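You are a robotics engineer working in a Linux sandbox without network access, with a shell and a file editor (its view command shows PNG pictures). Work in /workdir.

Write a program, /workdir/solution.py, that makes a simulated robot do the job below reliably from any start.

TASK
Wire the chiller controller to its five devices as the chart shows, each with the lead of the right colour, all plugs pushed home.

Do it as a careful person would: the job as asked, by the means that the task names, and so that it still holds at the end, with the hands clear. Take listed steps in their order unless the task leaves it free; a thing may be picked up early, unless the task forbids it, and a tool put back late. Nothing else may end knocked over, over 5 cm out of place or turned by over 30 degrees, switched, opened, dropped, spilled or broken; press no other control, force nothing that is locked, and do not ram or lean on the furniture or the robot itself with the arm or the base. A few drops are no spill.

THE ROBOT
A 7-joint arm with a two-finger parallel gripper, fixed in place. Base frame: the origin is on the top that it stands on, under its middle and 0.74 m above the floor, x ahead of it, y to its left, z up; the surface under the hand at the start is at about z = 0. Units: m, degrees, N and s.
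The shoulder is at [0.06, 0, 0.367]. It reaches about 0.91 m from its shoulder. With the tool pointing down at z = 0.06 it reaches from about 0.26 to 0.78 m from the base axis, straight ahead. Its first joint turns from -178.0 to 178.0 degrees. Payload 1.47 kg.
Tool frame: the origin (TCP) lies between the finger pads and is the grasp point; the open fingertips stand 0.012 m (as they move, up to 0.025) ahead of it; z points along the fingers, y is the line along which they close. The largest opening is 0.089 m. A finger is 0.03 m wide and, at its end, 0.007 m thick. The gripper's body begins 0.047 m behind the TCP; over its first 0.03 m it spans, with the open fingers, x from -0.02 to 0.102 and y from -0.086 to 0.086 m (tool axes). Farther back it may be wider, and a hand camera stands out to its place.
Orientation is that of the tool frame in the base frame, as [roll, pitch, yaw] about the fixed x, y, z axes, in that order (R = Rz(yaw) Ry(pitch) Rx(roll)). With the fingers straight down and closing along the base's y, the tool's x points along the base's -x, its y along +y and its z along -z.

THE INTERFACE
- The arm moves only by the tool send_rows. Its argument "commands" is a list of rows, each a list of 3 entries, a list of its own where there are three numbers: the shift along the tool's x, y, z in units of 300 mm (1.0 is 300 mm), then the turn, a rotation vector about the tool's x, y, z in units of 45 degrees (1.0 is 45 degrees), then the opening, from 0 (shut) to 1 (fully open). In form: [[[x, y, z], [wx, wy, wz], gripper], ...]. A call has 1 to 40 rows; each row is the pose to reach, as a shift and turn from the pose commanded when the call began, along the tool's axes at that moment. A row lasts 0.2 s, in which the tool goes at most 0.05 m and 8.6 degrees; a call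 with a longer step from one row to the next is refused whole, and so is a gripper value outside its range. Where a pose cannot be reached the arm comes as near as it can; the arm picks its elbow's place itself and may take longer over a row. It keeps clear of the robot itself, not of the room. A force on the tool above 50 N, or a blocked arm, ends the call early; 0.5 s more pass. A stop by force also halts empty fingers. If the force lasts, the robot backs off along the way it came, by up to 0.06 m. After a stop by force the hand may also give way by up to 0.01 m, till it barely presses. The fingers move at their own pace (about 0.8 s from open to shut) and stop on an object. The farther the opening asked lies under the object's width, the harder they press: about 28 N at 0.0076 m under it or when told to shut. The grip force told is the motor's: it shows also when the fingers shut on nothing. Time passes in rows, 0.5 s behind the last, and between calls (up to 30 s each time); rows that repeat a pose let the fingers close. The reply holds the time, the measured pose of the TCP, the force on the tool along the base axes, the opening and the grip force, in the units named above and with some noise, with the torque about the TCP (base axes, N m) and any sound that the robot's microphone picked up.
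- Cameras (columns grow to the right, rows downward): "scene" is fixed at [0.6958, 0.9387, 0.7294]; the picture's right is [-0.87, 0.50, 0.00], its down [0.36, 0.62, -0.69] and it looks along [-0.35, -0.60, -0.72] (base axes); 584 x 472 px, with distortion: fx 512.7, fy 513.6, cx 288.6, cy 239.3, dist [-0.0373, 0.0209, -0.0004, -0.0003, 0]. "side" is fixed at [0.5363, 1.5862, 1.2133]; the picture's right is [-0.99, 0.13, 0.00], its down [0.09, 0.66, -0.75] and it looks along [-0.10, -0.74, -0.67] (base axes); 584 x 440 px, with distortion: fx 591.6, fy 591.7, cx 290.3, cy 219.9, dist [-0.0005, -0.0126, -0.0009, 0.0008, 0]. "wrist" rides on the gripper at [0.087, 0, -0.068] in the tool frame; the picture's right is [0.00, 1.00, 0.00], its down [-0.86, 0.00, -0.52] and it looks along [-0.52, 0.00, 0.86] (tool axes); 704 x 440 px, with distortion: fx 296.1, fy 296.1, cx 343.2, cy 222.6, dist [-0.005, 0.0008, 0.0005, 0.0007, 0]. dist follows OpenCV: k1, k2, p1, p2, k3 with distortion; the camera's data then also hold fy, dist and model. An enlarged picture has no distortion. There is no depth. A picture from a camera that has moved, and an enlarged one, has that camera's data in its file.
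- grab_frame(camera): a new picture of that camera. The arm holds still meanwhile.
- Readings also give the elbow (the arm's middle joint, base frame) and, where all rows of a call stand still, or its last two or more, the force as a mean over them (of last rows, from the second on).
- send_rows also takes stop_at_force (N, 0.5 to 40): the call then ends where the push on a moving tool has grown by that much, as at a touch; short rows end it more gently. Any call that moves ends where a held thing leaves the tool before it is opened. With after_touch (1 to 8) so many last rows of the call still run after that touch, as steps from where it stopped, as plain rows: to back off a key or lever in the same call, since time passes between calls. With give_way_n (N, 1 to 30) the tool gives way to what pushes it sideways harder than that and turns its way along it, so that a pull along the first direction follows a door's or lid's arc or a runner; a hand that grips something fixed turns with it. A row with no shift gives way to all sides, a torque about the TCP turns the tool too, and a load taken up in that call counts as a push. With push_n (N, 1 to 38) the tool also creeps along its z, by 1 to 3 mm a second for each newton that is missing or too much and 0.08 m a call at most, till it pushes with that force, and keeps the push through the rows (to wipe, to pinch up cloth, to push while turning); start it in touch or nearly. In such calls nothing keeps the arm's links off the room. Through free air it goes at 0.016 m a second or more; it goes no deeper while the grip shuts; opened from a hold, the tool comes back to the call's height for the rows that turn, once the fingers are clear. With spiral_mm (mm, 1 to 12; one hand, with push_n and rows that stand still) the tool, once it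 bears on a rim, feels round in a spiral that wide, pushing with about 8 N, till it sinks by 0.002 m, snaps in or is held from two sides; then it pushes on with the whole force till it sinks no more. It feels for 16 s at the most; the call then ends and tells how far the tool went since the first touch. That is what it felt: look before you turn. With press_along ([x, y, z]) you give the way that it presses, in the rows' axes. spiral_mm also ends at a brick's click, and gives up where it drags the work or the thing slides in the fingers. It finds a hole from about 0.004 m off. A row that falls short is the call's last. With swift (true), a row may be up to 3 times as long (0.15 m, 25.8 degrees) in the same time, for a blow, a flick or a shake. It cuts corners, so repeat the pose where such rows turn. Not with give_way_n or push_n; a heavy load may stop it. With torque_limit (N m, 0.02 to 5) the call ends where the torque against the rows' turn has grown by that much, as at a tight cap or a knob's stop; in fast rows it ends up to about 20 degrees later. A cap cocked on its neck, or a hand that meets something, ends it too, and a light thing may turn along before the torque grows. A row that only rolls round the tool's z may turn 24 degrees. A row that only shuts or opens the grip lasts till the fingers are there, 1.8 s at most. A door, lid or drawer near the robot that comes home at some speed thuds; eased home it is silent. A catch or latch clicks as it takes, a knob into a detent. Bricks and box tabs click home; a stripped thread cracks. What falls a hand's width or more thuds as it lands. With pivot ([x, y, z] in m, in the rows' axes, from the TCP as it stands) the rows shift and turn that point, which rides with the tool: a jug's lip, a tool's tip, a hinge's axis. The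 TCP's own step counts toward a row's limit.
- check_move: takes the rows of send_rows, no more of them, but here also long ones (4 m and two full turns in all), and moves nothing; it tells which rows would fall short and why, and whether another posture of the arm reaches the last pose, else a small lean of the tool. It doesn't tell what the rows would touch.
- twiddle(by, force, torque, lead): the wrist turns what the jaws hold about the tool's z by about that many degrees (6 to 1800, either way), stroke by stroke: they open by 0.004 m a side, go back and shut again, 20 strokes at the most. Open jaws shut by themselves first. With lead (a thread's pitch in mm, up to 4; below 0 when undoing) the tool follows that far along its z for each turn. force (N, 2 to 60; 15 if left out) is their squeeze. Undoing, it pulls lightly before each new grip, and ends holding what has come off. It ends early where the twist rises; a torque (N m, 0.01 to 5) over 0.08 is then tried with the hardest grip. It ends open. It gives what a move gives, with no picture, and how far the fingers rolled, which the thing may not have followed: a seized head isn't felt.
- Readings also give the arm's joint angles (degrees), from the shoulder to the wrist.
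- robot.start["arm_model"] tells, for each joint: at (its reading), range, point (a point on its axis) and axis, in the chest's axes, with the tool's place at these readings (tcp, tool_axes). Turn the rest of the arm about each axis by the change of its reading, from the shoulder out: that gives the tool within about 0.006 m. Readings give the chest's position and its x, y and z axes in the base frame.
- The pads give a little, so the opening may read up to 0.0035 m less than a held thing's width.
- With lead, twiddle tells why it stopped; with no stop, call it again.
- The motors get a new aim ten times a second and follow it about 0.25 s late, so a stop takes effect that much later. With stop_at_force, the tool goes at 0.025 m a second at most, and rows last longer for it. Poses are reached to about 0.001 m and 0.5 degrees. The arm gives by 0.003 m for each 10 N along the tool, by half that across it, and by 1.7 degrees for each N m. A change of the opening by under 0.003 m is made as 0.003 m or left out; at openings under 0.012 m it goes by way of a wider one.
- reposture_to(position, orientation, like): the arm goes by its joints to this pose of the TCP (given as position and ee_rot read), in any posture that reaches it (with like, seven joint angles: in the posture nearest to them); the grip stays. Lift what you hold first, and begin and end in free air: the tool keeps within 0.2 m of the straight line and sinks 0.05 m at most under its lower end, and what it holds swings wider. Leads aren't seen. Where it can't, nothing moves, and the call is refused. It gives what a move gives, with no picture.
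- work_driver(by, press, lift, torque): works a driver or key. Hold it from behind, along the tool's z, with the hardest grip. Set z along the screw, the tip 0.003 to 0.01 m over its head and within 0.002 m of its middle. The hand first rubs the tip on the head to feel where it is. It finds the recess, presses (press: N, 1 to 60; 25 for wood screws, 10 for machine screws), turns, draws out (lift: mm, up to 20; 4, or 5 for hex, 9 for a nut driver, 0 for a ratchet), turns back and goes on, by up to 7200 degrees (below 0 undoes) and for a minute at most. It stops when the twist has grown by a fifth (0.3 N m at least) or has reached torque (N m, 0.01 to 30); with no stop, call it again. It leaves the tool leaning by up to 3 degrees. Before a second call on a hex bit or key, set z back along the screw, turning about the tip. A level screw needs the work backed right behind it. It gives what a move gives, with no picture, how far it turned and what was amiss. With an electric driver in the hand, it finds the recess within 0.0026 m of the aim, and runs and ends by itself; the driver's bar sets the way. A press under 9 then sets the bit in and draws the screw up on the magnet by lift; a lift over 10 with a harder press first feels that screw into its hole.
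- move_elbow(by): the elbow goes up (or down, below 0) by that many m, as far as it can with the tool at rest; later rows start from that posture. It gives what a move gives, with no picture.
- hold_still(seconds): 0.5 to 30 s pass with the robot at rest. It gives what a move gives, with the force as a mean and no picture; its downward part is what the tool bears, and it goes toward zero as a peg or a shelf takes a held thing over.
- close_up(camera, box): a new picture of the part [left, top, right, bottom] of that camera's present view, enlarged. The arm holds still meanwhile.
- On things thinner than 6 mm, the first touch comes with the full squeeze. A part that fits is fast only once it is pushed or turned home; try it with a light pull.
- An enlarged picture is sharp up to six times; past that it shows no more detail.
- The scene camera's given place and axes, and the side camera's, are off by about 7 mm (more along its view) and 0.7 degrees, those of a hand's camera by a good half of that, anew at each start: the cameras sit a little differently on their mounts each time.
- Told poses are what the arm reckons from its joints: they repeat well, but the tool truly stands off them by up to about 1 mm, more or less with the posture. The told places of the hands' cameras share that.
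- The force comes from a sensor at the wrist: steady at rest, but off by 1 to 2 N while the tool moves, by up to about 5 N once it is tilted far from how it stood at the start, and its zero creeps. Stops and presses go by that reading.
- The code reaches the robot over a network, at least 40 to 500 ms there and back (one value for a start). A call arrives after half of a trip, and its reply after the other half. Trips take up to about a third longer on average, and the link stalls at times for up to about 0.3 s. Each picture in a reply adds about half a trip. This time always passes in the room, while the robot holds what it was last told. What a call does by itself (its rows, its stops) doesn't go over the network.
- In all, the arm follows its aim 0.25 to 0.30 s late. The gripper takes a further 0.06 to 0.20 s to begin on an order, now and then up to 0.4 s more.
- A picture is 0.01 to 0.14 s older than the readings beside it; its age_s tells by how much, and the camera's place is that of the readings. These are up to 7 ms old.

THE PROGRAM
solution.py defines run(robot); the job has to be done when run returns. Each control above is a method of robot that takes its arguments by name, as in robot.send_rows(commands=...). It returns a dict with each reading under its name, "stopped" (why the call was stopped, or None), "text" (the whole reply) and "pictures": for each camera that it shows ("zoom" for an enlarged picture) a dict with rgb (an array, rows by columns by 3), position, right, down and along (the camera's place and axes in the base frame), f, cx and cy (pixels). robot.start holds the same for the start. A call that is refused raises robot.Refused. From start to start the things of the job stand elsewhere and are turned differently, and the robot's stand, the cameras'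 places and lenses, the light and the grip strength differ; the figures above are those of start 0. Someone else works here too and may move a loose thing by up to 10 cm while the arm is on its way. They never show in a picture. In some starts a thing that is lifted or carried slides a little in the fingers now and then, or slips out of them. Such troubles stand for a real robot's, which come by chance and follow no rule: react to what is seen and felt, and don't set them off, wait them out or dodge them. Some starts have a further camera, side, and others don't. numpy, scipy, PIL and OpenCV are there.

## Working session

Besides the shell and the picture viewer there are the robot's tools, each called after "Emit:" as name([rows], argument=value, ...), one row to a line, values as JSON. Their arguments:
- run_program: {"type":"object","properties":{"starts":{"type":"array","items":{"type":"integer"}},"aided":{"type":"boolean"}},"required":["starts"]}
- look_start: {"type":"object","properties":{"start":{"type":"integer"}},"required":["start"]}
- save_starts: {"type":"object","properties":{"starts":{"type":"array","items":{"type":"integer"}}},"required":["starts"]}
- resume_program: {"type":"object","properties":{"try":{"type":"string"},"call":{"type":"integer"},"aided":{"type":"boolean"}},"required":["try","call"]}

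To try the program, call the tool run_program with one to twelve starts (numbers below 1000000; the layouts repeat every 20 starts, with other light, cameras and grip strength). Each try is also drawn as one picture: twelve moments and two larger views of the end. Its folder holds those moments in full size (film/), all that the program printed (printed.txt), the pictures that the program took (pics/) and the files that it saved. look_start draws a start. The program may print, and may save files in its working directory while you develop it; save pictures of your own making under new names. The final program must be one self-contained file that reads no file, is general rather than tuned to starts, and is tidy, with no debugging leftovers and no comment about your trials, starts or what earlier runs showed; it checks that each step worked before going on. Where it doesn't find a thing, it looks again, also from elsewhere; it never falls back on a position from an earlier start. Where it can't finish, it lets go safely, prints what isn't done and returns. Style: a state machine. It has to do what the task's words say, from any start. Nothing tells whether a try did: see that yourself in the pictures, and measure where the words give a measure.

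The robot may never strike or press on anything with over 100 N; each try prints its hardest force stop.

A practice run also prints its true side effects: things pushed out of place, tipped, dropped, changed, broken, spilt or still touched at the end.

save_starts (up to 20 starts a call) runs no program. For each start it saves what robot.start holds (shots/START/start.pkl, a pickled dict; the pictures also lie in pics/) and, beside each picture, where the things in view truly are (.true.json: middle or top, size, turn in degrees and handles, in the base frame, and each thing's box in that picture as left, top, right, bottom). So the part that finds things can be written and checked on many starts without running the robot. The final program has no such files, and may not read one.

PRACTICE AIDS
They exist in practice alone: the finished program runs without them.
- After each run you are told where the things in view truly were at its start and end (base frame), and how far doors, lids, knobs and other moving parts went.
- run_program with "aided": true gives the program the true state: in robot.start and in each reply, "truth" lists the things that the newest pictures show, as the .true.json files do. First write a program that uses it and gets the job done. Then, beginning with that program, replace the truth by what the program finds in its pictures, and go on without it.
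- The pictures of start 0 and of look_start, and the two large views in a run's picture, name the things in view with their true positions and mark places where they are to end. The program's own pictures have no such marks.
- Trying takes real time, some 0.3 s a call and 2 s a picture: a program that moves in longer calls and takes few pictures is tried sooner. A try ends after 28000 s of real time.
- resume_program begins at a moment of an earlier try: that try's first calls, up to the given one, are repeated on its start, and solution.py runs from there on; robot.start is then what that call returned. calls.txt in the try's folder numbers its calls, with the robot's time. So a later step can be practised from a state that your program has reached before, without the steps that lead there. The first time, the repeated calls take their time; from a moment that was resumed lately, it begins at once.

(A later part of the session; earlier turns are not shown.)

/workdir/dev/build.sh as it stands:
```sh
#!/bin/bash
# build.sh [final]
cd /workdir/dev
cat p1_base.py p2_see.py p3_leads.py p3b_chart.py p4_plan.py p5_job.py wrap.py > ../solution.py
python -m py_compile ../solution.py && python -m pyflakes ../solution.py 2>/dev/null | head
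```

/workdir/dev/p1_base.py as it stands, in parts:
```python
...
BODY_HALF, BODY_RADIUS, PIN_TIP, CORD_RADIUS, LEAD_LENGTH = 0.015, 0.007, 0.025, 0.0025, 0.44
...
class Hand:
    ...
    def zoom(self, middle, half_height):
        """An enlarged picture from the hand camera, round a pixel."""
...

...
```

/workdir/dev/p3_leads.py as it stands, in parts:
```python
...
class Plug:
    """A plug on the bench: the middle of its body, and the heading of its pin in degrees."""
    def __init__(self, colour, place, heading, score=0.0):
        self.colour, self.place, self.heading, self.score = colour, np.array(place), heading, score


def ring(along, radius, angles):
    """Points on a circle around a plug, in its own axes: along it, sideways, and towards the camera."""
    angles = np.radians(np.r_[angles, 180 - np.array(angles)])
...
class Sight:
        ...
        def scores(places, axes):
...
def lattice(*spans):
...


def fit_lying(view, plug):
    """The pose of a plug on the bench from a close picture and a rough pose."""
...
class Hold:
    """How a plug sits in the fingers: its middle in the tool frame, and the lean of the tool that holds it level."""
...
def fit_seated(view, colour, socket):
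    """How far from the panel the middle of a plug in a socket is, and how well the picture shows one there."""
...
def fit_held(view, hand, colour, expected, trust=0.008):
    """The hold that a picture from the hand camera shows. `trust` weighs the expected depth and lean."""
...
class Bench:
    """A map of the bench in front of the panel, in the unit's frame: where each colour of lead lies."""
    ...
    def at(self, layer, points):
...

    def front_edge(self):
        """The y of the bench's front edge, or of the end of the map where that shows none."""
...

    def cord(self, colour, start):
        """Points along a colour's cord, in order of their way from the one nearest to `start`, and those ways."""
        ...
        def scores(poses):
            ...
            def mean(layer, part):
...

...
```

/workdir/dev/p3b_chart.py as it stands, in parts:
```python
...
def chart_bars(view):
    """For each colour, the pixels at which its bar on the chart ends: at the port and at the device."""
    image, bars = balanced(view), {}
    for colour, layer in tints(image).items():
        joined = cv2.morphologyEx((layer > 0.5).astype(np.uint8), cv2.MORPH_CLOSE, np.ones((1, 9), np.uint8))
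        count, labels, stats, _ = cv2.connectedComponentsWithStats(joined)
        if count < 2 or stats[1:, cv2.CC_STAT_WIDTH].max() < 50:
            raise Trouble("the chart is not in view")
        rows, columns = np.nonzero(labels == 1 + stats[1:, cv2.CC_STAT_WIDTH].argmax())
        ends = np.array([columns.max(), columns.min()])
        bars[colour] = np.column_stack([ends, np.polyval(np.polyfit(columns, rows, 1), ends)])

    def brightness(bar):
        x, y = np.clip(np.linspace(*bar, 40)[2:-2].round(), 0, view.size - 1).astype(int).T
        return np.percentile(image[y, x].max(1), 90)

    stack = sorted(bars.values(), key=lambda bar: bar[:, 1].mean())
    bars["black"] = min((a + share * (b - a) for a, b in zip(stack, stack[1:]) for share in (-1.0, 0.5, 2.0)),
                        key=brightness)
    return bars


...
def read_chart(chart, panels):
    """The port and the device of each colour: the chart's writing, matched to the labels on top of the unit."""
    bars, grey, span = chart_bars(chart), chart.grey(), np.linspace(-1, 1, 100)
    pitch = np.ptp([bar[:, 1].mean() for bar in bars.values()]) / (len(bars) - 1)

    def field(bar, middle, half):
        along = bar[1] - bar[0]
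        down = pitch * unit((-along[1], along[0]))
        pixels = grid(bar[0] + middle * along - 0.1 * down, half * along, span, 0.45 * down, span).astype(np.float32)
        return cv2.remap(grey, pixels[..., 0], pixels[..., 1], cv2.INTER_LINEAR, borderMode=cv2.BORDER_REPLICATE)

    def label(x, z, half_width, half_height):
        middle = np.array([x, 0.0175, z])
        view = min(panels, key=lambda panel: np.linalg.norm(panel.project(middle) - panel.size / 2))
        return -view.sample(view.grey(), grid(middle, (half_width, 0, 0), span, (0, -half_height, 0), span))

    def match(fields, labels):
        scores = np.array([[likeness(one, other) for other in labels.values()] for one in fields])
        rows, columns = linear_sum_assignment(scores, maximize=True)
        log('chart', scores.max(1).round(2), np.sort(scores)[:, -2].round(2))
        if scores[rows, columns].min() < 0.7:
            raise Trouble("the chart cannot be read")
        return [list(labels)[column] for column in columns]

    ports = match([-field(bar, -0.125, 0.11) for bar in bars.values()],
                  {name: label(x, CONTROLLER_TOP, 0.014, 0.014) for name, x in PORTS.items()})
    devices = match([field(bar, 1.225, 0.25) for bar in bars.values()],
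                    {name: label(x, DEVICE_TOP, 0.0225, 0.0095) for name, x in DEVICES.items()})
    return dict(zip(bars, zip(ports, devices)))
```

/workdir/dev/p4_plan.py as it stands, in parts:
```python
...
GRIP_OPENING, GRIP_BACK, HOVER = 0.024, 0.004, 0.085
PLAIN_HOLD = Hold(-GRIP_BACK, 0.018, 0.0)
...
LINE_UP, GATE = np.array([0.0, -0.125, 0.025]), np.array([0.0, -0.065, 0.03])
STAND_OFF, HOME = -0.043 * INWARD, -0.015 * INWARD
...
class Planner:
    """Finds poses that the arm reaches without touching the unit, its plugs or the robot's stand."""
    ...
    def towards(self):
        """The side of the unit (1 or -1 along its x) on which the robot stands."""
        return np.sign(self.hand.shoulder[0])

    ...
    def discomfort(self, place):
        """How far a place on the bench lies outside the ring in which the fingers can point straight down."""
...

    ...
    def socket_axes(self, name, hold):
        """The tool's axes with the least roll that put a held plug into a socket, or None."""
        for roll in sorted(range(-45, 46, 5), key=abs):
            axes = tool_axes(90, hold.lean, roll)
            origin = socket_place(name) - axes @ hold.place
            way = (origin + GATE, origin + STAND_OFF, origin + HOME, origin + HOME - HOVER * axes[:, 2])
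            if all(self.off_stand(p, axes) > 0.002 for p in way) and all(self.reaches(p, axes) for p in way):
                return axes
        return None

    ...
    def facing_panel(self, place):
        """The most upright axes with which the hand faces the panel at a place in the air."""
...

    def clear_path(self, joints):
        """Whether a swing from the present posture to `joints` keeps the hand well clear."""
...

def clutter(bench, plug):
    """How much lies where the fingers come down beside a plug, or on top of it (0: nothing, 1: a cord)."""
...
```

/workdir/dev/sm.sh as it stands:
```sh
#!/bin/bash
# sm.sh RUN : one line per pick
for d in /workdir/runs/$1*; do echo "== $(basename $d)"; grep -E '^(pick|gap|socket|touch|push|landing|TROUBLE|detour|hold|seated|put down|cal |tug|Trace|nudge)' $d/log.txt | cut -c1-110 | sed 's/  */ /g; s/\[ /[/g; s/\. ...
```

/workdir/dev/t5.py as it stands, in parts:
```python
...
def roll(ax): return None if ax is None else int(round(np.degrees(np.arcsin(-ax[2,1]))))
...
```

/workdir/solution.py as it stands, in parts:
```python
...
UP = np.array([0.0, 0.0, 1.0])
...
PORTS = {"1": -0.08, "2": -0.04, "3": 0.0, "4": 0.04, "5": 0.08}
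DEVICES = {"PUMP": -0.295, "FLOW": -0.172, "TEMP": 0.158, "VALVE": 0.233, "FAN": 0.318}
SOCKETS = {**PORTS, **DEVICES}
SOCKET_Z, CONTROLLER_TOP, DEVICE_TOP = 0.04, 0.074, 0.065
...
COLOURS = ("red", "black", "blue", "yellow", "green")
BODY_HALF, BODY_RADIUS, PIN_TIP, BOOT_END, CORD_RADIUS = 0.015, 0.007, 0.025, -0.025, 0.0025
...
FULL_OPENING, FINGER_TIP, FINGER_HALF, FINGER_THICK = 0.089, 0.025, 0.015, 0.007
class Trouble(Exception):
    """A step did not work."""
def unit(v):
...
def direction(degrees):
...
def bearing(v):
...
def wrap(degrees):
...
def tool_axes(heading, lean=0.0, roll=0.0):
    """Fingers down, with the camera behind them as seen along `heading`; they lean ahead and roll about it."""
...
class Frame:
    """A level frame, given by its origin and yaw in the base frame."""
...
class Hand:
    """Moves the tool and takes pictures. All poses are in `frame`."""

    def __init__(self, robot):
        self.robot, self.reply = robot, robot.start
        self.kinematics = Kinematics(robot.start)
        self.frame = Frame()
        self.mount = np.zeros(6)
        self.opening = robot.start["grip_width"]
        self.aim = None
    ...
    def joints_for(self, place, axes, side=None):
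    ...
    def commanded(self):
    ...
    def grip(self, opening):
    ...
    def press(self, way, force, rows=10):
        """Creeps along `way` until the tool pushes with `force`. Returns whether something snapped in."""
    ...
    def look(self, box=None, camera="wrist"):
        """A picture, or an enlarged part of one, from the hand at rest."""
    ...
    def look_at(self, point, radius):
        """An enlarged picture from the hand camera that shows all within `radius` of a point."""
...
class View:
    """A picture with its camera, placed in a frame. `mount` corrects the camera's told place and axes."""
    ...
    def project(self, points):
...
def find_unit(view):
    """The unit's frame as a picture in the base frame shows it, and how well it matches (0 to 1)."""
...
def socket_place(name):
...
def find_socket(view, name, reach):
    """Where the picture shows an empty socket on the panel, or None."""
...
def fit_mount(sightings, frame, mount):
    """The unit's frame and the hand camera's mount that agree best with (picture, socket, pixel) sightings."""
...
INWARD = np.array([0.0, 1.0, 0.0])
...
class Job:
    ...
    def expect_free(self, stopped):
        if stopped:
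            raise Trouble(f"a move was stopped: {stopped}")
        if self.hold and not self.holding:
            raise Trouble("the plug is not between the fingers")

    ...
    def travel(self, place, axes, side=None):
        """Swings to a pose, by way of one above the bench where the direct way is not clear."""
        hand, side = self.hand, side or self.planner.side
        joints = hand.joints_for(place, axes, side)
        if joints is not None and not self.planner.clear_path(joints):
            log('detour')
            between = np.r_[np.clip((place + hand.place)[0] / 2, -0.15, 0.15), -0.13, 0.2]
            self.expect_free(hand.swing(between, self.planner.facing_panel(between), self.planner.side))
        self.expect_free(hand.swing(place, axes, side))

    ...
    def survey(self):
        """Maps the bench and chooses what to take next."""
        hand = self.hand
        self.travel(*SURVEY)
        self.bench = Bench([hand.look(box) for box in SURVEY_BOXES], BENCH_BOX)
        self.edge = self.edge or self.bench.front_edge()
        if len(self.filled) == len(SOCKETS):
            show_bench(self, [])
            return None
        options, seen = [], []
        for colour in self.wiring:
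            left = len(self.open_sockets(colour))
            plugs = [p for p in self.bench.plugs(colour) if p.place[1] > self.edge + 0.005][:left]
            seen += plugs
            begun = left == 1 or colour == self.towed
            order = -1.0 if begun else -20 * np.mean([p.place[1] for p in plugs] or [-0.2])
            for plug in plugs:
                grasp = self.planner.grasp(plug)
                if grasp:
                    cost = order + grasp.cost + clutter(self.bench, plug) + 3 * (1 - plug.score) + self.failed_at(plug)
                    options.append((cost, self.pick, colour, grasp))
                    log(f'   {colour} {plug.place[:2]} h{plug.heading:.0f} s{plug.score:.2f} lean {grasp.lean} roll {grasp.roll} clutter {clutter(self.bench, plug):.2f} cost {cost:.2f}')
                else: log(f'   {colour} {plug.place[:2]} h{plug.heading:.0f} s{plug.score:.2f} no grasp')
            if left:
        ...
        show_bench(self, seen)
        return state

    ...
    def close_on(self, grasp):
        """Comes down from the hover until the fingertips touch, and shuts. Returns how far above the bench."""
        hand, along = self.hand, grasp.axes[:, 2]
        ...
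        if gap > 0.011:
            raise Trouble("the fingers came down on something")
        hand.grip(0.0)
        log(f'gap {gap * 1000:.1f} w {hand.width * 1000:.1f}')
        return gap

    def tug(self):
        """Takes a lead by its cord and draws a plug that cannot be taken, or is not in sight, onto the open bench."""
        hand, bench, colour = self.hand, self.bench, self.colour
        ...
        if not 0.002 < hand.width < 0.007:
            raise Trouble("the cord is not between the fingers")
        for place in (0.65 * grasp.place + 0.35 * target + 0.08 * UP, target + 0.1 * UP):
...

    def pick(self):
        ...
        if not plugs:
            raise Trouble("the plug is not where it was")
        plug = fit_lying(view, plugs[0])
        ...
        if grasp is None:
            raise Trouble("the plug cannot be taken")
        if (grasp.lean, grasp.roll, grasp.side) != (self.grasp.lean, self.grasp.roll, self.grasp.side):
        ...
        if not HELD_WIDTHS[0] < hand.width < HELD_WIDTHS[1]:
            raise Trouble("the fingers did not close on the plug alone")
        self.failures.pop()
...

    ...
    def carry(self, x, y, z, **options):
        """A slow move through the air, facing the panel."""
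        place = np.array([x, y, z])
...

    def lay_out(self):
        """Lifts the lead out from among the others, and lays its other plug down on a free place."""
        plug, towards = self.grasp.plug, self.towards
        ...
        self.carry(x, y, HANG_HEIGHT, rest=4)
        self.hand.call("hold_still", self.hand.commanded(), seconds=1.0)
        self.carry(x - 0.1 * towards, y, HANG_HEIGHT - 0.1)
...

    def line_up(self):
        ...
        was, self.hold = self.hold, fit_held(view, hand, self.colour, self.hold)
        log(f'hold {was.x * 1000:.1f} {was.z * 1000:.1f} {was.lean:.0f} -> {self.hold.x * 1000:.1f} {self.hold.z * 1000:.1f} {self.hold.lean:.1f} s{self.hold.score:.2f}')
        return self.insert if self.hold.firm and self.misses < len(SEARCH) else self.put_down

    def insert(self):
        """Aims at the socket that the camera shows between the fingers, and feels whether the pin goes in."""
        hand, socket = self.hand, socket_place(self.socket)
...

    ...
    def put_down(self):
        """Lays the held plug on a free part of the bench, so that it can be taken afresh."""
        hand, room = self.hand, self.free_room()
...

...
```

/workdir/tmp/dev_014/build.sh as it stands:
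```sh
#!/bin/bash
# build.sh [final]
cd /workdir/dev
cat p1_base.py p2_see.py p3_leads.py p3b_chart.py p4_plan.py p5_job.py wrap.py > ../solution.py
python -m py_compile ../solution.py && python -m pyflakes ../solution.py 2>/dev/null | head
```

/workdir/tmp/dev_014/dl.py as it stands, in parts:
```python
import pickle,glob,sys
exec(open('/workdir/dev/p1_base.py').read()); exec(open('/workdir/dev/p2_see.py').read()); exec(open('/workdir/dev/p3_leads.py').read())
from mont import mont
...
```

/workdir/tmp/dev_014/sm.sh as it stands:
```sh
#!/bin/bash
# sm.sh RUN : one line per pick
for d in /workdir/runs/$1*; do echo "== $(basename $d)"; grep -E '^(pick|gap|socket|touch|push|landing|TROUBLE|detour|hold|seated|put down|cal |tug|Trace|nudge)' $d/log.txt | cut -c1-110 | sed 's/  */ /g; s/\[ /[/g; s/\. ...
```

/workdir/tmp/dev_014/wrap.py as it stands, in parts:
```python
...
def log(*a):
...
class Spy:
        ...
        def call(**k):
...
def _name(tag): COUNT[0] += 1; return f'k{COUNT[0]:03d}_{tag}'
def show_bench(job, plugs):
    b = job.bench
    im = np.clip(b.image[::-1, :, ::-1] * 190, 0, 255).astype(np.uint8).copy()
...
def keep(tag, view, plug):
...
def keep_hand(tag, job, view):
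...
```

```bash
cd /workdir; sed -i 's/for roll in sorted(range(-45, 46, 5), key=abs)/for roll in sorted(range(-50, 51, 5), key=abs)/' dev/p4_plan.py; cat > dev/p5_job.py <<'E'


# ---------------------------------------------------------------------------------------------- the job

# Poses to look from: x, y, z, and the hand's heading, lean and roll.
UNIT_VIEW = (0.0, -0.13, 0.33, 90, -18, 0)
SOCKET_VIEWS = ((0.0, -0.06, 0.13, 90, 10, 0), (0.0, -0.055, 0.11, 120, 10, 0), (0.0, -0.055, 0.11, 60, 10, 0),
                (0.0, -0.045, 0.11, 90, 0, 22), (0.0, -0.045, 0.11, 90, 0, -22), (0.0, -0.05, 0.08, 90, 0, 0))
CHART_VIEWS = ((0.0, -0.1, 0.32, 90, 40, 0), (0.05, -0.06, 0.35, 90, 33, 0), (-0.05, -0.14, 0.38, 90, 40, 0))
BENCH_VIEWS = ((0.0, -0.1, 0.36, 90, -18, 0), (-0.12, -0.1, 0.36, 90, -18, 0), (0.12, -0.1, 0.36, 90, -18, 0))
BENCH_BOX = (-0.46, -0.37, 0.46, -0.012)

HANG_HEIGHT, HANG_BEHIND = 0.47, 0.08
PLUG_WIDTHS, CORD_WIDTHS = (0.011, 0.0165), (0.0015, 0.0105)
BOOT_HOLD = Hold(-BODY_HALF - FINGER_HALF - 0.002, 0.019, 0.0)
SEARCH = ((0, 0, 0.0006), (0, 0, 0.0025), (0, 0, -0.002), (0.002, 0, 0.0006), (-0.002, 0, 0.0006))
PUSHES = (17, 22, 27, 32, 37)
MOST_TAKES, MOST_SETBACKS = 14, 30


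def pose(view):
    return np.array(view[:3]), tool_axes(*view[3:])


class Job:
    """The state machine. Each state is a method that returns the next one, or raises Trouble."""

    def __init__(self, robot):
        self.hand = Hand(robot)
        self.wiring = {}  # colour: (port, device)
        self.filled = {}  # socket: colour
        self.loose, self.inspected = set(), set()
        self.planner = Planner(self.hand, self.filled)
        self.takes, self.tugs = dict.fromkeys(COLOURS, 0), dict.fromkeys(COLOURS, 0)
        self.failures, self.setbacks, self.failed_state = [], 0, None
        self.bench = self.edge = None

        # The work in hand.
        self.colour = self.grasp = self.hold = self.socket = self.other_end = None
        self.offset, self.depth, self.bias, self.misses, self.pushes = np.zeros(3), 0.0, 0.0, 0, 0

    def run(self):
        state = self.locate_unit
        while state:
            log('STATE', state.__name__)
            try:
                state = state()
            except Trouble as trouble:
                log('TROUBLE', trouble)
                print(f"{state.__name__}: {trouble}")
                self.setbacks += 1
                self.failed_state, state = state, self.recover if self.setbacks < MOST_SETBACKS + 3 else self.report

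    # Moves and checks that the states share.

    def has_between_fingers(self, widths):
        return widths[0] < self.hand.width < widths[1]

    def open_sockets(self, colour):
        return [name for name in self.wiring[colour] if name not in self.filled]

    def anchor(self):
        """The place on the bench under the socket that the lead in hand is in already, or None."""
        return next((socket_place(name) * (1, 1, 0) for name in self.wiring[self.colour] if name in self.filled), None)

    def expect_free(self, stopped):
        if stopped:
            raise Trouble(f"a move was stopped: {stopped}")
        if self.hold and not self.has_between_fingers(PLUG_WIDTHS):
            raise Trouble("the plug has left the fingers")

    def move(self, place, axes=None, within=0.006, **options):
        self.expect_free(self.hand.move(place, axes, **options))
        if np.linalg.norm(self.hand.place - place) > within:
            raise Trouble("a move fell short")

    def travel(self, place, axes, side=None):
        """Swings to a pose, by way of one above the bench where the direct way is not clear."""
        hand, side = self.hand, side or self.planner.side
        joints = hand.joints_for(place, axes, side)
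        if joints is not None and not self.planner.clear_path(joints):
            log('detour')
            between = np.r_[np.clip((place + hand.place)[0] / 2, -0.15, 0.15), -0.13, 0.2]
            self.expect_free(hand.swing(between, self.planner.facing_panel(between), self.planner.side))
        self.expect_free(hand.swing(place, axes, side))

    def carry(self, x, y, z, **options):
        """A slow move through the air, facing the panel."""
        place = np.array([x, y, z])
        self.move(place, self.planner.facing_panel(place), within=0.1, step=0.018, **options)

    def withdraw(self, distance=HOVER):
        self.move(self.hand.place - distance * self.hand.axes[:, 2], within=0.04, step=0.02)

    def let_go(self):
        self.hold = None
        self.hand.grip(GRIP_OPENING)

    def close_on(self, grasp):
        """Comes down from the hover until the fingertips touch, and shuts. Returns how far above the bench."""
        hand, along = self.hand, grasp.axes[:, 2]
        self.move(grasp.place - 0.04 * along, grasp.axes, step=0.02)
        hand.move(grasp.place + 0.005 * along, step=0.004, stop_at_force=3)
        gap = (grasp.place - hand.place) @ along
        if gap > 0.011:
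            raise Trouble("the fingers came down on something")
        hand.grip(0.0)
        log(f'gap {gap * 1000:.1f} w {hand.width * 1000:.1f}')
        return gap

    def socket_pose(self, shift, hold=None):
        """The tool's pose that has a held plug in line with the socket, its middle `shift` from there."""
        hold = hold or self.hold
        axes = self.planner.socket_axes(self.socket, hold)
        if axes is None:
            raise Trouble(f"socket {self.socket} is out of reach")
        return socket_place(self.socket) + self.offset + shift - axes @ hold.place, axes

    def free_room(self):
        """A map of how far it is from each place on the bench to anything but the lead in hand."""
        bench = self.bench
        own = cv2.dilate((bench.maps[self.colour] > 0.3).astype(np.uint8), np.ones((3, 3), np.uint8))
        free = ~(bench.taken & (own == 0)) & bench.known
        room = cv2.distanceTransform(free.astype(np.uint8), cv2.DIST_L2, 3) * bench.STEP
        return cv2.GaussianBlur(np.minimum(room, 0.04), (0, 0), 10)

    def landing(self, start, angles, penalty):
        """The best place for a lead's free plug when its other one is in the socket above `start`."""
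        room = self.free_room()
        places = [start + reach * direction(-90 + angle) for reach in np.arange(0.25, 0.335, 0.01) for angle in angles]
        return max((p for p in places if self.edge + 0.075 < p[1] < -0.12),
                   key=lambda p: self.bench.at(room, p) + 0.03 * p[1] - 0.25 * self.planner.discomfort(p) - penalty(p))

    def failed_at(self, plug):
        return sum(p.colour == plug.colour and np.linalg.norm(p.place - plug.place) < 0.015 for p in self.failures)

    # Getting to know the unit.

    def overviews(self):
        """Pictures that may show the unit: those of the fixed cameras, then the hand's as it looks round."""
        hand = self.hand
        for camera in sorted(set(hand.robot.start["pictures"]) - {"wrist"}):
            yield View(hand.robot.grab_frame(camera=camera)["pictures"][camera], Frame())
        for azimuth in (0, 40, -40, 80, -80):
            hand.frame = Frame()
            self.expect_free(hand.swing(0.45 * direction(azimuth) + 0.5 * UP, tool_axes(azimuth + 180, -30)))
            yield hand.look()

    def locate_unit(self):
        """Finds the unit roughly, and then from straight above."""
        hand = self.hand
        hand.grip(FULL_OPENING)
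        self.move(np.r_[hand.place[:2], 0.38], within=0.05)
        for view in self.overviews():
            hand.frame, match = find_unit(view)
            log('match', match)
            if match > 0.6 and hand.joints_for(*pose(UNIT_VIEW)) is not None:
                self.expect_free(hand.swing(*pose(UNIT_VIEW)))
                hand.frame, match = find_unit(View(hand.look().picture, Frame()))
                log('match', match)
                if match > 0.6:
                    return self.calibrate
        raise Trouble("the controller is not in sight")

    def calibrate(self):
        """Looks at the sockets from several sides, to learn where they and the hand camera truly are."""
        hand, sightings, miss = self.hand, [], np.inf
        looks = [(*pose(view), PORTS) for view in SOCKET_VIEWS]
        for x in (-0.2, 0.2):
            place = np.array([x, -0.06, 0.115])
            looks.append((place, self.planner.facing_panel(place), [n for n in DEVICES if abs(DEVICES[n] - x) < 0.05]))
        for place, axes, names in looks:
            self.travel(place, axes)
            view = hand.zoom((345, 241), 141)
            for name in names:
                found = find_socket(view, name, 0.016 if len(sightings) < 10 else 0.008)
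                if found is not None:
                    sightings.append((view.picture, name, view.project(found)))
            if not sightings:
                raise Trouble("the ports are not where the controller seemed to be")
            hand.frame, hand.mount, miss = fit_mount(sightings, hand.frame, hand.mount)
        log('fit', hand.frame.origin, hand.frame.yaw, hand.mount * 1000, miss, len(sightings), 'shoulder', hand.shoulder)
        if len(sightings) < 12 or miss > 0.0006:
            hand.mount = np.zeros(6)
            raise Trouble("the sightings of the sockets do not agree")
        return self.read_wiring

    def read_wiring(self):
        hand = self.hand
        for view in CHART_VIEWS:
            self.travel(*pose(view))
            ends = np.reshape(list(chart_bars(hand.look()).values()), (-1, 2))
            if len(ends):
                chart = hand.zoom((ends.min(0) + ends.max(0)) / 2, 0.8 * np.ptp(ends, axis=0).max())
                panels = [hand.look_at(np.array([x, 0.017, DEVICE_TOP]), 0.075) for x in (-0.23, 0.0, 0.24)]
                self.wiring = read_chart(chart, panels)
            if self.wiring:
                log('wiring', self.wiring)
                self.let_go()
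                return self.survey
        raise Trouble("the chart cannot be read")

    # Taking a lead.

    def choices(self, bench, colour):
        """The ways to go on with a lead, each as (cost, state, grasp). One that is begun comes first."""
        left = len(self.open_sockets(colour))
        plugs = [plug for plug in bench.plugs(colour) if plug.place[1] > self.edge + 0.005][:left]
        order = -8.0 if left == 1 else -20 * np.mean([plug.place[1] for plug in plugs] or [-0.2])
        yield order + 4.0 + 3.0 * self.tugs[colour], self.tug, None
        for plug in plugs:
            grasp = self.planner.grasp(plug)
            SEEN.append(plug)
            if grasp:
                doubt = clutter(bench, plug) + 3 * (1 - plug.score) + 2.5 * self.failed_at(plug)
                log(f'   {colour} {plug.place[:2]} h{plug.heading:.0f} s{plug.score:.2f} lean {grasp.lean} roll {grasp.roll} clutter {clutter(bench, plug):.2f} cost {order + grasp.cost + doubt:.2f}')
                yield order + grasp.cost + doubt, self.pick, grasp
            else: log(f'   {colour} {plug.place[:2]} h{plug.heading:.0f} s{plug.score:.2f} no grasp')

    def survey(self):
        """Maps the bench, from further places if that shows no plug to take, and chooses what to do next."""
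        hand, options = self.hand, []
        colours = [colour for colour in self.wiring if self.open_sockets(colour) and self.takes[colour] < MOST_TAKES]
        if not colours:
            return self.inspect
        for view in BENCH_VIEWS:
            self.travel(*pose(view))
            bench = Bench([hand.zoom((x, 128), 128) for x in (225, 479)], BENCH_BOX)
            self.edge = self.edge or bench.front_edge()
            options += [(*choice, colour, bench) for colour in colours for choice in self.choices(bench, colour)]
            _, state, self.grasp, self.colour, self.bench = min(options, key=lambda option: option[0])
            if self.grasp:
                break
        show_bench(self)
        self.takes[self.colour] += 1
        return state

    def look_closely(self, plug):
        """The pose of a plug on the bench as the hand sees it from its hover."""
        view = self.hand.look_at(plug.place, 0.05)
        keep('pick', view, plug)
        near = Bench([view], np.r_[plug.place[:2] - 0.06, plug.place[:2] + 0.06])
        guesses = [other for other in near.plugs(plug.colour) if np.linalg.norm(other.place - plug.place) < 0.025][:1]
        fits = [fit_lying(view, guess) for guess in guesses + [plug, plug.reversed()]]
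        best = max(fits, key=lambda fit: fit.score - 0.08 * fits.index(fit))
        log(f'pick {plug.colour} at {(best.place[:2] * 1000).round()} h{best.heading:.0f} moved {((best.place - plug.place)[:2] * 1000).round()} s', *[f'{f.score:.2f}' for f in fits])
        if best.score < 0.4:
            raise Trouble("the plug is not where it was")
        return best

    def pick(self):
        grasp = self.grasp
        self.failures.append(grasp.plug)
        for _ in range(3):
            self.travel(grasp.hover, grasp.axes, grasp.side)
            rough, grasp = grasp, self.planner.grasp(self.look_closely(grasp.plug))
            if grasp is None:
                raise Trouble("the plug cannot be taken")
            if grasp.side == rough.side and np.linalg.norm(grasp.axes - rough.axes) < 0.45:
                break
        else:
            raise Trouble("the pictures of the plug do not agree")
        log('lean', grasp.lean, grasp.roll, grasp.side * self.planner.side)
        gap = self.close_on(grasp)
        if not self.has_between_fingers(PLUG_WIDTHS):
            raise Trouble("the fingers did not close on the plug alone")
        self.failures.pop()
        self.grasp, self.misses, self.other_end = grasp, 0, None
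        self.hold = Hold(grasp.hold.x, grasp.hold.z + (0.5 * gap if gap > 0.0025 else 0.0), grasp.lean)
        self.withdraw()
        sockets = self.open_sockets(self.colour)
        self.socket = min(sockets, key=lambda name: self.planner.towards * SOCKETS[name])
        return self.lay_out if len(sockets) == 2 else self.line_up

    def lay_out(self):
        """Lifts the lead out from among the others, and lays its other plug down on a free place."""
        plug, towards = self.grasp.plug, self.planner.towards
        before = self.planner.line_up(self.socket)[0] * (1, 1, 0)
        self.other_end = self.landing(socket_place(self.socket) * (1, 1, 0), towards * np.arange(16, 72, 2),
                                      lambda p: 0.4 * max(0.0, 0.23 - np.linalg.norm(p - before)))
        log('landing', (self.other_end[:2] * 1000).round())
        x = towards * np.clip(towards * plug.place[0], -0.2, 0.22)
        place = np.array([x, np.clip(plug.place[1], -0.2, -0.1), 0.17])
        self.travel(place, self.planner.facing_panel(place))
        self.carry(x, -0.14, HANG_HEIGHT, stop_at_force=6)
        x, y = self.other_end[0] + 0.025 * towards, self.other_end[1] + HANG_BEHIND
        self.carry(x, y, HANG_HEIGHT, rest=4)
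        self.hand.call("hold_still", self.hand.commanded(), seconds=1.0)
        self.carry(x - 0.1 * towards, y, HANG_HEIGHT - 0.1)
        self.carry(before[0], before[1], 0.14)
        return self.line_up

    def cord_grasp(self):
        """A grasp of the cord as near to its free end as may be, the cord's heading there, and its way so far."""
        bench, anchor = self.bench, self.anchor()
        points, ways = bench.cord(self.colour, np.array([self.planner.towards, 0, 0]) if anchor is None else anchor)
        spots = []
        for index in np.flatnonzero((ways > 0.12) & (points[:, 1] > self.edge + 0.02))[::3]:
            near = points[np.abs(ways - ways[index]) < 0.02]
            spot = Plug(self.colour, points[index] * (1, 1, 0) + CORD_RADIUS * UP, bearing(near[-1] - near[0]))
            if not bench.at(bench.thick, near).any():
                cost = 2 * clutter(bench, spot) + self.failed_at(spot) + 10 * self.planner.discomfort(spot.place)
                spots.append((cost + 3 * abs(ways[index] - 0.33), ways[index], spot))
        for _, way, spot in sorted(spots, key=lambda entry: entry[0]):
            grasps = [self.planner.grasp(either, (0, 6, -6)) for either in (spot, spot.reversed())]
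            if any(grasps):
                return min(filter(None, grasps), key=lambda grasp: grasp.cost), spot.heading, way
        raise Trouble(f"the {self.colour} cord is not within reach")

    def tug(self):
        """Takes a lead by its cord and draws a plug that cannot be taken, or is not in sight, onto the open bench."""
        hand, anchor = self.hand, self.anchor()
        self.tugs[self.colour] += 1
        grasp, heading, way = self.cord_grasp()
        self.failures.append(grasp.plug)
        if anchor is None:
            target, swing = np.array([-0.1 * np.sign(grasp.place[0]), -0.17, 0.0]), 0.0
        else:
            reach = self.landing(anchor, np.r_[-70:-39:2, 40:71:2],
                                 lambda p: 0.0002 * abs(wrap(bearing(p - anchor) - heading))) - anchor
            target = anchor + unit(reach) * max(0.75 * way, np.linalg.norm(reach) + way - LEAD_LENGTH)
            swing = np.clip(wrap(bearing(reach) - heading), -90, 90)
        log(f'tug {self.colour} at {(grasp.plug.place[:2] * 1000).round()} to {(target[:2] * 1000).round()} h{heading:.0f} swing {swing:.0f} way {way:.2f} lean {grasp.lean} {grasp.roll}')
        self.travel(grasp.hover, grasp.axes, grasp.side)
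        self.close_on(grasp)
        if not self.has_between_fingers(CORD_WIDTHS):
            raise Trouble("the cord is not between the fingers")
        hand.move(0.85 * grasp.place + 0.15 * target + 0.07 * UP, step=0.005, stop_at_force=6)
        hand.move(target + 0.1 * UP, tool_axes(grasp.plug.heading + swing), step=0.005, stop_at_force=6)
        hand.move(np.r_[hand.place[:2], FINGER_TIP + 0.004], step=0.005, stop_at_force=4)
        self.let_go()
        self.withdraw()
        return self.survey

    def put_down(self):
        """Lays the held plug on a free part of the bench, so that it can be taken afresh."""
        hand, room, anchor = self.hand, self.free_room(), self.anchor()
        other = next(p for p in (anchor, self.other_end, hand.place * (1, 1, 0)) if p is not None)

        def merit(place):
            apart = np.linalg.norm(place - other)
            return (self.bench.at(room, place + np.outer((-0.03, 0, 0.02), INWARD)).min() + 0.03 * place[1]
                    - 0.5 * self.planner.discomfort(place) - 0.5 * max(0.0, 0.2 - apart, apart - 0.29))

        place = max(lattice(np.arange(-0.3, 0.3, 0.01), np.arange(-0.2, -0.075, 0.01), (BODY_RADIUS,)), key=merit)
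        log('put down', (place[:2] * 1000).round())
        axes = tool_axes(90, float(np.clip(self.hold.lean, -15.0, 20.0)))
        place = place - axes @ self.hold.place
        if hand.place[2] < 0.1:
            self.withdraw(0.04)
        self.travel(place + 0.08 * UP, axes)
        self.move(place + 0.02 * UP, step=0.015)
        hand.move(place - 0.004 * UP, step=0.004, stop_at_force=3)
        self.let_go()
        self.withdraw()
        return self.survey

    # Plugging in.

    def line_up(self):
        """Brings the plug near its socket and looks at how it sits in the fingers."""
        hand = self.hand
        place, axes = self.planner.line_up(self.socket)
        if self.misses == 0:
            self.travel(place - 0.05 * axes[:, 2], axes)
        self.move(place, axes, step=0.015, rest=2)
        view = hand.look_at(hand.place + hand.axes @ self.hold.place, 0.026)
        keep_hand('before', self, view)
        was = self.hold
        self.hold = fit_held(view, hand, self.colour, self.hold)
        log(f'hold {was.x * 1000:.1f} {was.z * 1000:.1f} {was.lean:.0f} -> {self.hold.x * 1000:.1f} {self.hold.z * 1000:.1f} {self.hold.lean:.1f} s{self.hold.score:.2f}')
        usable = self.hold.firm and self.planner.socket_axes(self.socket, self.hold) is not None
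        return self.insert if usable and self.misses < len(SEARCH) else self.put_down

    def insert(self):
        """Aims at the socket that the camera shows between the fingers, and feels whether the pin goes in."""
        hand, socket = self.hand, socket_place(self.socket)
        self.offset = np.zeros(3)
        self.move(*self.socket_pose(GATE), step=0.02, rest=0)
        self.move(*self.socket_pose(STAND_OFF), step=0.012, rest=2)
        view = hand.look_at(socket, 0.02)
        found = find_socket(view, self.socket, 0.005)
        keep('socket', view, None)
        if found is not None:
            self.offset = found - socket
        log('socket', self.socket, None if found is None else (self.offset[[0, 2]] * 1000).round(1))
        self.move(*self.socket_pose(SEARCH[self.misses] - (PIN_TIP + 0.004) * INWARD), step=0.008, rest=3)
        self.bias, hand.snapped = -hand.force @ INWARD, False
        hand.press(INWARD, self.bias + 4)
        touch = hand.place[1]
        if not hand.snapped:
            hand.press(INWARD, self.bias + 12)
        depth = (hand.place + hand.axes @ self.hold.place)[1]
        log(f'touch {(depth - hand.place[1] + touch) * 1000:.1f} {depth * 1000:.1f} bias {self.bias:.1f}', 'SNAP' * hand.snapped)
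        if hand.snapped or hand.place[1] - touch > 0.001 and depth > -0.0235:
            self.pushes = 0
            return self.push_home
        self.misses += 1
        self.move(hand.place - 0.02 * INWARD, step=0.008)
        self.move(*self.socket_pose(GATE), step=0.015)
        return self.line_up

    def push_home(self):
        """Pushes harder and harder until the plug snaps in, then lets go."""
        hand = self.hand
        for force in PUSHES[:None if self.pushes else -1]:
            if hand.snapped or hand.place[1] > -FINGER_HALF - 0.0015:
                break
            hand.press(INWARD, self.bias + force)
            log(f'push {force} {hand.place[1] * 1000:.1f}', 'SNAP' * hand.snapped)
            if FORCE_REPUSH and not self.pushes: break
        self.pushes += 1
        hand.press(INWARD, self.bias + 1, rows=6)
        self.let_go()
        self.filled[self.socket] = self.colour
        self.withdraw(0.06)
        return self.check_socket

    def check_socket(self):
        """Looks at how deep the plug sits."""
        hand, socket = self.hand, socket_place(self.socket) + self.offset
        view = hand.look_at(socket - 0.025 * INWARD, 0.028)
        depth, score = fit_seated(view, self.colour, socket)
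        keep('seated', view, None)
        log(f'seated {self.socket} {depth * 1000:.1f} s{score:.2f}')
        seen = score > 0.25
        self.depth = depth if seen else HOME[1] - 0.004
        home = depth > HOME[1] - 0.002 if seen else hand.snapped
        if not seen and find_socket(view, self.socket, 0.003) is not None:
            return self.start_over
        if self.pushes < 3 and not (home and hand.snapped):
            return self.push_again
        (self.loose.discard if home else self.loose.add)(self.socket)
        self.withdraw(0.03)
        return self.survey

    def push_again(self):
        """Takes the plug by its boot, so that the fingers bear on the back of its body."""
        hand = self.hand
        place, axes = self.socket_pose(self.depth * INWARD, BOOT_HOLD)
        self.move(place - 0.05 * axes[:, 2], axes, step=0.015)
        hand.move(place, axes, step=0.004, rest=2, stop_at_force=4)
        self.bias, hand.snapped = -hand.force @ INWARD, False
        hand.grip(0.0)
        log(f'again w {hand.width * 1000:.1f}')
        return self.push_home if hand.width > CORD_WIDTHS[0] else self.start_over

    def start_over(self):
        """Notes that the socket is empty after all."""
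        del self.filled[self.socket]
        self.loose.discard(self.socket)
        self.inspected.clear()
        raise Trouble(f"the plug has come out of socket {self.socket}")

    # The end.

    def inspect(self):
        """Looks once more at each plug, now that no lead is moved any more."""
        names = sorted(set(self.filled) - self.inspected, key=SOCKETS.get)
        if not names:
            return self.report
        self.socket, self.colour = names[0], self.filled[names[0]]
        self.inspected.add(self.socket)
        self.offset, self.pushes, self.hand.snapped = np.zeros(3), 1, self.socket not in self.loose
        place, axes = self.socket_pose(HOME, PLAIN_HOLD)
        self.travel(place - HOVER * axes[:, 2], axes)
        self.move(place - 0.06 * axes[:, 2])
        return self.check_socket

    def recover(self):
        """Frees the hand without dropping anything, and goes back to looking."""
        hand = self.hand
        if self.hold and self.has_between_fingers(PLUG_WIDTHS):
            if self.failed_state not in (self.put_down, self.recover):
                return self.put_down
            hand.move(np.r_[hand.place[:2], FINGER_TIP], step=0.012, stop_at_force=3)
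        self.let_go()
        if hand.place[2] < 0.13:
            hand.move(hand.place - HOVER * hand.axes[:, 2], step=0.02)
        if self.setbacks >= MOST_SETBACKS:
            return self.report
        return self.survey if self.wiring else self.locate_unit

    def report(self):
        """Lifts the hand clear and tells what is not done."""
        if self.wiring and self.setbacks < MOST_SETBACKS:
            self.travel(*pose(BENCH_VIEWS[0]))
            self.grasp = None; self.bench = Bench([self.hand.zoom((x, 128), 128) for x in (225, 479)], BENCH_BOX); show_bench(self)
        faults = [f"the {colour} lead is not {'pushed home' if name in self.filled else 'plugged in'} at {name}"
                  for colour, names in self.wiring.items() for name in names
                  if name not in self.filled or name in self.loose]
        if not self.wiring:
            faults = ["nothing is wired, as the unit or its chart was not made out"]
        print("Not done: " + "; ".join(faults) if faults else "All five leads are wired and pushed home.")


def run(robot):
    Job(robot).run()
E
python - <<'E'
s=open('/workdir/dev/p3_leads.py').read()
s=s.replace('''        self.colour, self.place, self.heading, self.score = colour, np.array(place), heading, score
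''','''        self.colour, self.place, self.heading, self.score = colour, np.array(place), heading, score

    def reversed(self):
        return Plug(self.colour, self.place, wrap(self.heading + 180.0), self.score)
''')
open('/workdir/dev/p3_leads.py','w').write(s)
s=open('/workdir/dev/p3b_chart.py').read()
s=s.replace('''ends: at the port and at the device."""''','''ends, at the port and at the device; empty if unseen."""''')
s=s.replace('''            raise Trouble("the chart is not in view")''','''            return {}''')
s=s.replace('''    """The port and the device of each colour: the chart's writing, matched to the labels on top of the unit."""
    bars, grey, span = chart_bars(chart), chart.grey(), np.linspace(-1, 1, 100)
''','''    """The port and device of each colour, by matching the chart's writing to the unit's labels; empty if unread."""
    bars, grey, span = chart_bars(chart), chart.grey(), np.linspace(-1, 1, 100)
    if not bars:
        return {}
''')
s=s.replace('''        if scores[rows, columns].min() < 0.7:
            raise Trouble("the chart cannot be read")
        return [list(labels)[column] for column in columns]''','''        return [list(labels)[column] for column in columns] if scores[rows, columns].min() > 0.7 else []''')
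open('/workdir/dev/p3b_chart.py','w').write(s)
s=open('/workdir/dev/wrap.py').read()
s=s.replace('''def show_bench(job, plugs):
    b = job.bench''','''SEEN = []; FORCE_REPUSH = False
def show_bench(job):
    b = job.bench; plugs = SEEN[:]; SEEN.clear()''')
open('/workdir/dev/wrap.py','w').write(s)
E
sed -i 's/(pick|gap|socket|touch|push|landing|TROUBLE|detour|hold|seated|put down|cal |tug|Trace|nudge)/(pick|lean|gap|socket|touch|push|landing|TROUBLE|detour|hold|seated|put down|tug|Trace|again|[A-Za-z]*Error)/' dev/sm.sh; dev/build.sh; sed -i 's/FORCE_REPUSH = False/FORCE_REPUSH = True/' solution.py
```

```text
(no output)
```

Emit:
run_program(starts=[8])

```text
start 8: the program ran to its end; ended at 650 s after 384 calls; force stops 0; side effects: none; picture: runs/017_start8/film.png
truly, at the start (base frame, m): red lead middle [0.33, 0.212, 0.003]; red plug middle [0.49, 0.362, 0.007], turned -47.0 degrees; red plug middle [0.169, 0.061, 0.007], turned -46.0 degrees; blue lead middle [0.245, 0.386, 0.003]; blue plug middle [0.412, 0.529, 0.007], turned 130.0 degrees; blue plug middle [0.079, 0.243, 0.007], turned -49.0 degrees; black lead middle [0.421, 0.33, 0.003]; black plug middle [0.573, 0.489, 0.007], turned -44.0 degrees; black plug middle [0.267, 0.173, 0.007], turned 136.0 degrees; green lead middle [0.345, 0.44, 0.003]; green plug middle [0.513, 0.581, 0.007], turned -52.0 degrees; green plug middle [0.17, 0.309, 0.007], turned 120.0 degrees; yellow lead middle [0.373, 0.397, 0.003]; yellow plug middle [0.536, 0.545, 0.007], turned 132.0 degrees; yellow plug middle [0.212, 0.248, 0.007], turned -47.0 degrees
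truly, at the end (base frame, m): red lead middle [0.493, 0.478, 0.018]; red plug middle [0.643, 0.481, 0.04], turned 44.0 degrees; red plug middle [0.491, 0.329, 0.04], turned 46.0 degrees; blue lead middle [0.417, 0.411, 0.02]; blue plug middle [0.556, 0.394, 0.04], turned 31.0 degrees; blue plug middle [0.434, 0.272, 0.04], turned -139.0 degrees; black lead middle [0.315, 0.304, 0.018]; black plug middle [0.463, 0.301, 0.04], turned 41.0 degrees; black plug middle [0.323, 0.161, 0.04], turned -131.0 degrees; green lead middle [0.252, 0.245, 0.02]; green plug middle [0.27, 0.108, 0.041], turned 130.0 degrees; green plug middle [0.378, 0.216, 0.04], turned 23.0 degrees; yellow lead middle [0.242, 0.212, 0.024]; yellow plug middle [0.21, 0.048, 0.04], turned -138.0 degrees; yellow plug middle [0.406, 0.244, 0.04], turned 52.0 degrees
All five leads are wired and pushed home.
```

```bash
cd /workdir; dev/sm.sh 017 | tail -n +2; grep -E "^(chart|match|wiring)" runs/017_start8/log.txt
```

```text
pick red at [-103 -39] h178 moved [1 -0] s 0.90 0.89 0.61;lean 0 -18 1;gap 0.0 w 13.5;landing [-101 -267];hold -4.0 23.8 0 -> -4.7 24.4 -0.8 s0.93;socket PUMP [-0.1 0.1];touch -21.3 -17.8 bias 0.1 ;push 17 -18.0 SNAP;seated PUMP -13.7 s0.88
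red at [-82 -269] h20 moved [1 1] s 0.89 0.89 0.60;lean 0 0 1;gap 0.8 w 13.5;hold -4.0 18.0 0 -> -4.1 19.6 -1.0 s0.93;socket 1 [0 -0];touch -22.6 -19.8 bias 0.1 ;push 17 -22.5 ;seated 1 -18.8 s0.89;again w 8.9;push 17 -49.2 ;push 22 -48.6 ;push 27 -44.4 SNAP;seated 1 -14.3 s0.91
black at [-251 -68] h-179 moved [5 1] s 0.70 0.70 0.44;lean 0 0 1;gap 0.7 w 13.9;landing [69 -269];hold -4.0 18.0 0 -> -5.8 19.7 -2.0 s0.82;socket 2 [-0 -0];touch -20.3 -13.7 bias -0.0 SNAP;seated 2 -14.3 s0.42
black at [119 -301] h15 moved [-3 0] s 0.63 0.63 0.39;lean 0 0 1;gap 0.7 w 13.9;hold -4.0 18.0 0 -> -5.1 20.0 -2.1 s0.83;socket TEMP [-0.1 -0.2];touch -21.5 -18.2 bias 0.1 ;push 17 -21.5 ;seated TEMP -18.2 s0.36;again w 8.3;push 17 -46.1 SNAP;seated TEMP -14.0 s0.35
yellow at [175 -155] h-1 moved [-3 -0] s 0.93 0.93 0.61;lean 0 0 1;gap 0.9 w 13.9;landing [207 -186];hold -4.0 18.0 0 -> -4.1 19.1 -0.5 s0.91;socket 4 [-0 0.2];touch -21.2 -16.6 bias 0.0 ;push 17 -18.0 SNAP;seated 4 -14.6 s0.88
yellow at [193 -184] h44 moved [-1 -0] s 0.89 0.89 0.54;lean 0 0 1;gap 0.8 w 13.9;hold -4.0 18.0 0 -> -3.2 18.6 3.4 s0.90;socket FAN [0.1 0.1];touch -21.7 -18.0 bias -0.6 ;push 17 -17.7 SNAP;seated FAN -14.0 s0.88
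blue at [-166 -212] h176 moved [2 -0] s 0.87 0.87 0.59;lean 0 0 1;gap 0.7 w 13.9;landing [-22 -260];hold -4.0 18.0 0 -> -5.5 19.7 -1.2 s0.87;socket FLOW [-0.1 0.2];touch -20.3 -18.2 bias -0.4 ;push 17 -21.7 ;seated FLOW -17.0 s0.85;again w 8.9;push 17 -44.7 SNAP;seated FLOW -14.6 s0.84
blue at [-1 -285] h20 moved [-0 1] s 0.89 0.89 0.60;lean 0 0 1;gap 0.8 w 13.9;hold -4.0 18.0 0 -> -4.5 19.4 -0.6 s0.86;socket 3 [0 0.2];touch -22.2 -19.6 bias -0.3 ;push 17 -22.7 ;seated 3 -18.8 s0.86;again w 8.9;push 17 -49.5 ;push 22 -48.8 ;push 27 -44.6 SNAP;seated 3 -14.3 s0.86
green at [179 -229] h-12 moved [-2 1] s 0.77 0.77 0.60;lean 0 0 1;gap 0.9 w 13.9;landing [235 -268];hold -4.0 18.0 0 -> -4.6 19.1 -0.8 s0.73;socket 5 [0.2 0.2];touch -21.2 -14.6 bias -0.2 SNAP;seated 5 -14.3 s0.79
green at [222 -264] h27 moved [-1 0] s 0.73 0.73 0.58;lean 0 0 1;gap 0.9 w 13.5;hold -4.0 18.0 0 -> -4.4 20.1 -0.9 s0.76;socket VALVE [0 -0.1];touch -22.1 -19.6 bias -0.5 ;push 17 -22.7 ;seated VALVE -18.2 s0.84;again w 8.3;push 17 -50.0 ;push 22 -45.4 SNAP;seated VALVE -14.0 s0.87;seated PUMP -14.6 s0.90;seated FLOW -14.6 s0.86;seated 1 -14.6 s0.88;seated 2 -13.4 s0.41;seated 3 -14.6 s0.85;seated 4 -14.6 s0.88;seated 5 -14.3 s0.80;seated TEMP -15.2 s0.33;seated VALVE -14.0 s0.82;seated FAN -14.3 s0.85;
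match 0.8706238872381107
match 0.684236308961341
chart [0.98 0.97 0.97 0.97 0.97] [0.67 0.79 0.6  0.7  0.64]
chart [0.9  0.91 0.92 0.94 0.92] [0.48 0.43 0.44 0.44 0.52]
wiring {'red': ('1', 'PUMP'), 'yellow': ('4', 'FAN'), 'green': ('5', 'VALVE'), 'blue': ('3', 'FLOW'), 'black': ('2', 'TEMP')}
```

View /workdir/runs/017_start8/film.png

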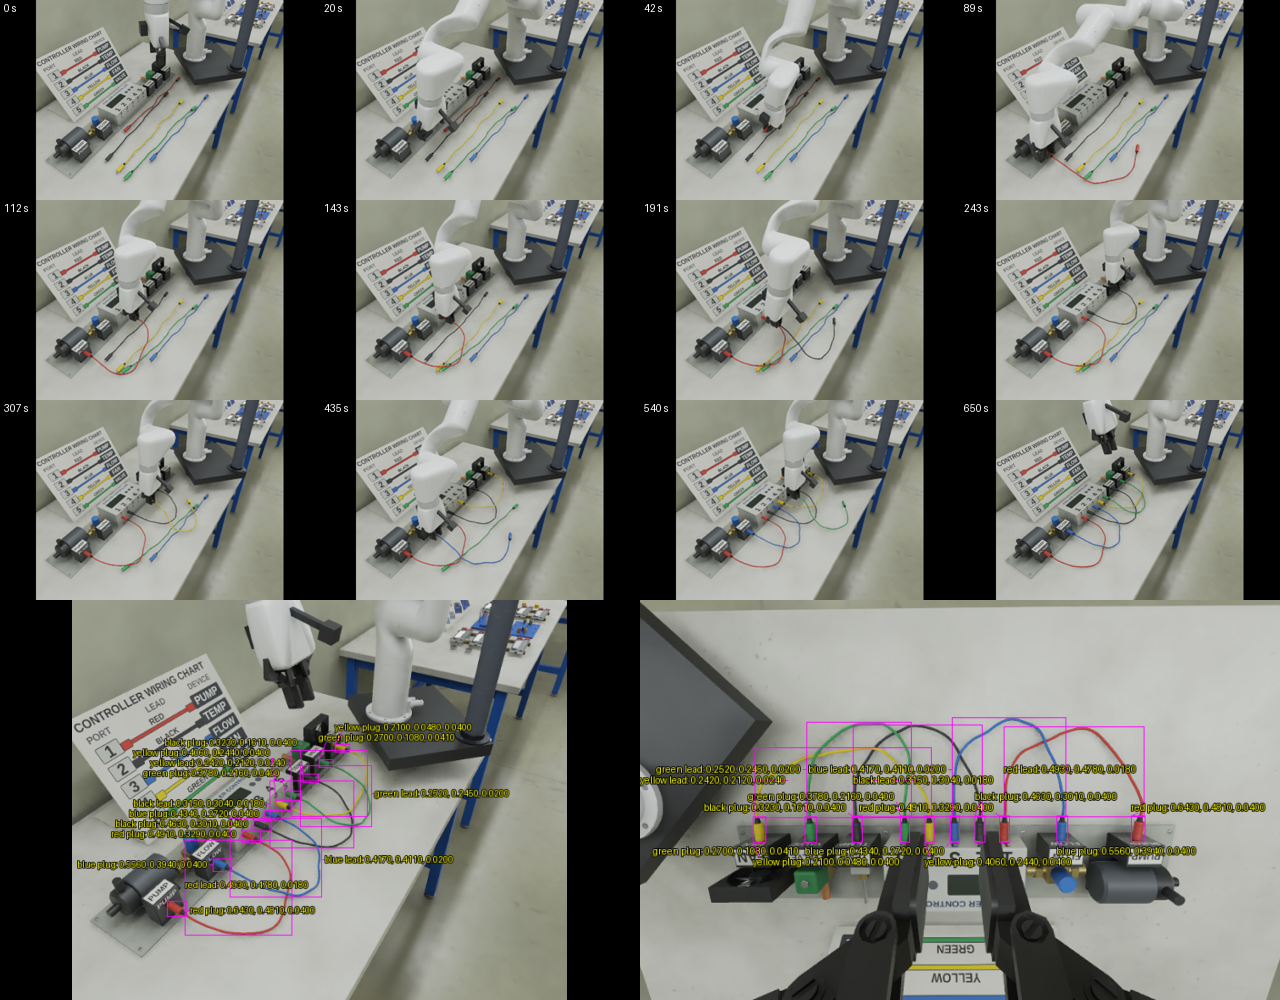

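```bash
cd /workdir
ls runs/017_start8 | grep -v '^k'; dev/build.sh; cp solution.py tmp/sol_017.py
```

```text
calls.txt
film
film.png
log.txt
pics
printed.txt
solution.py
```

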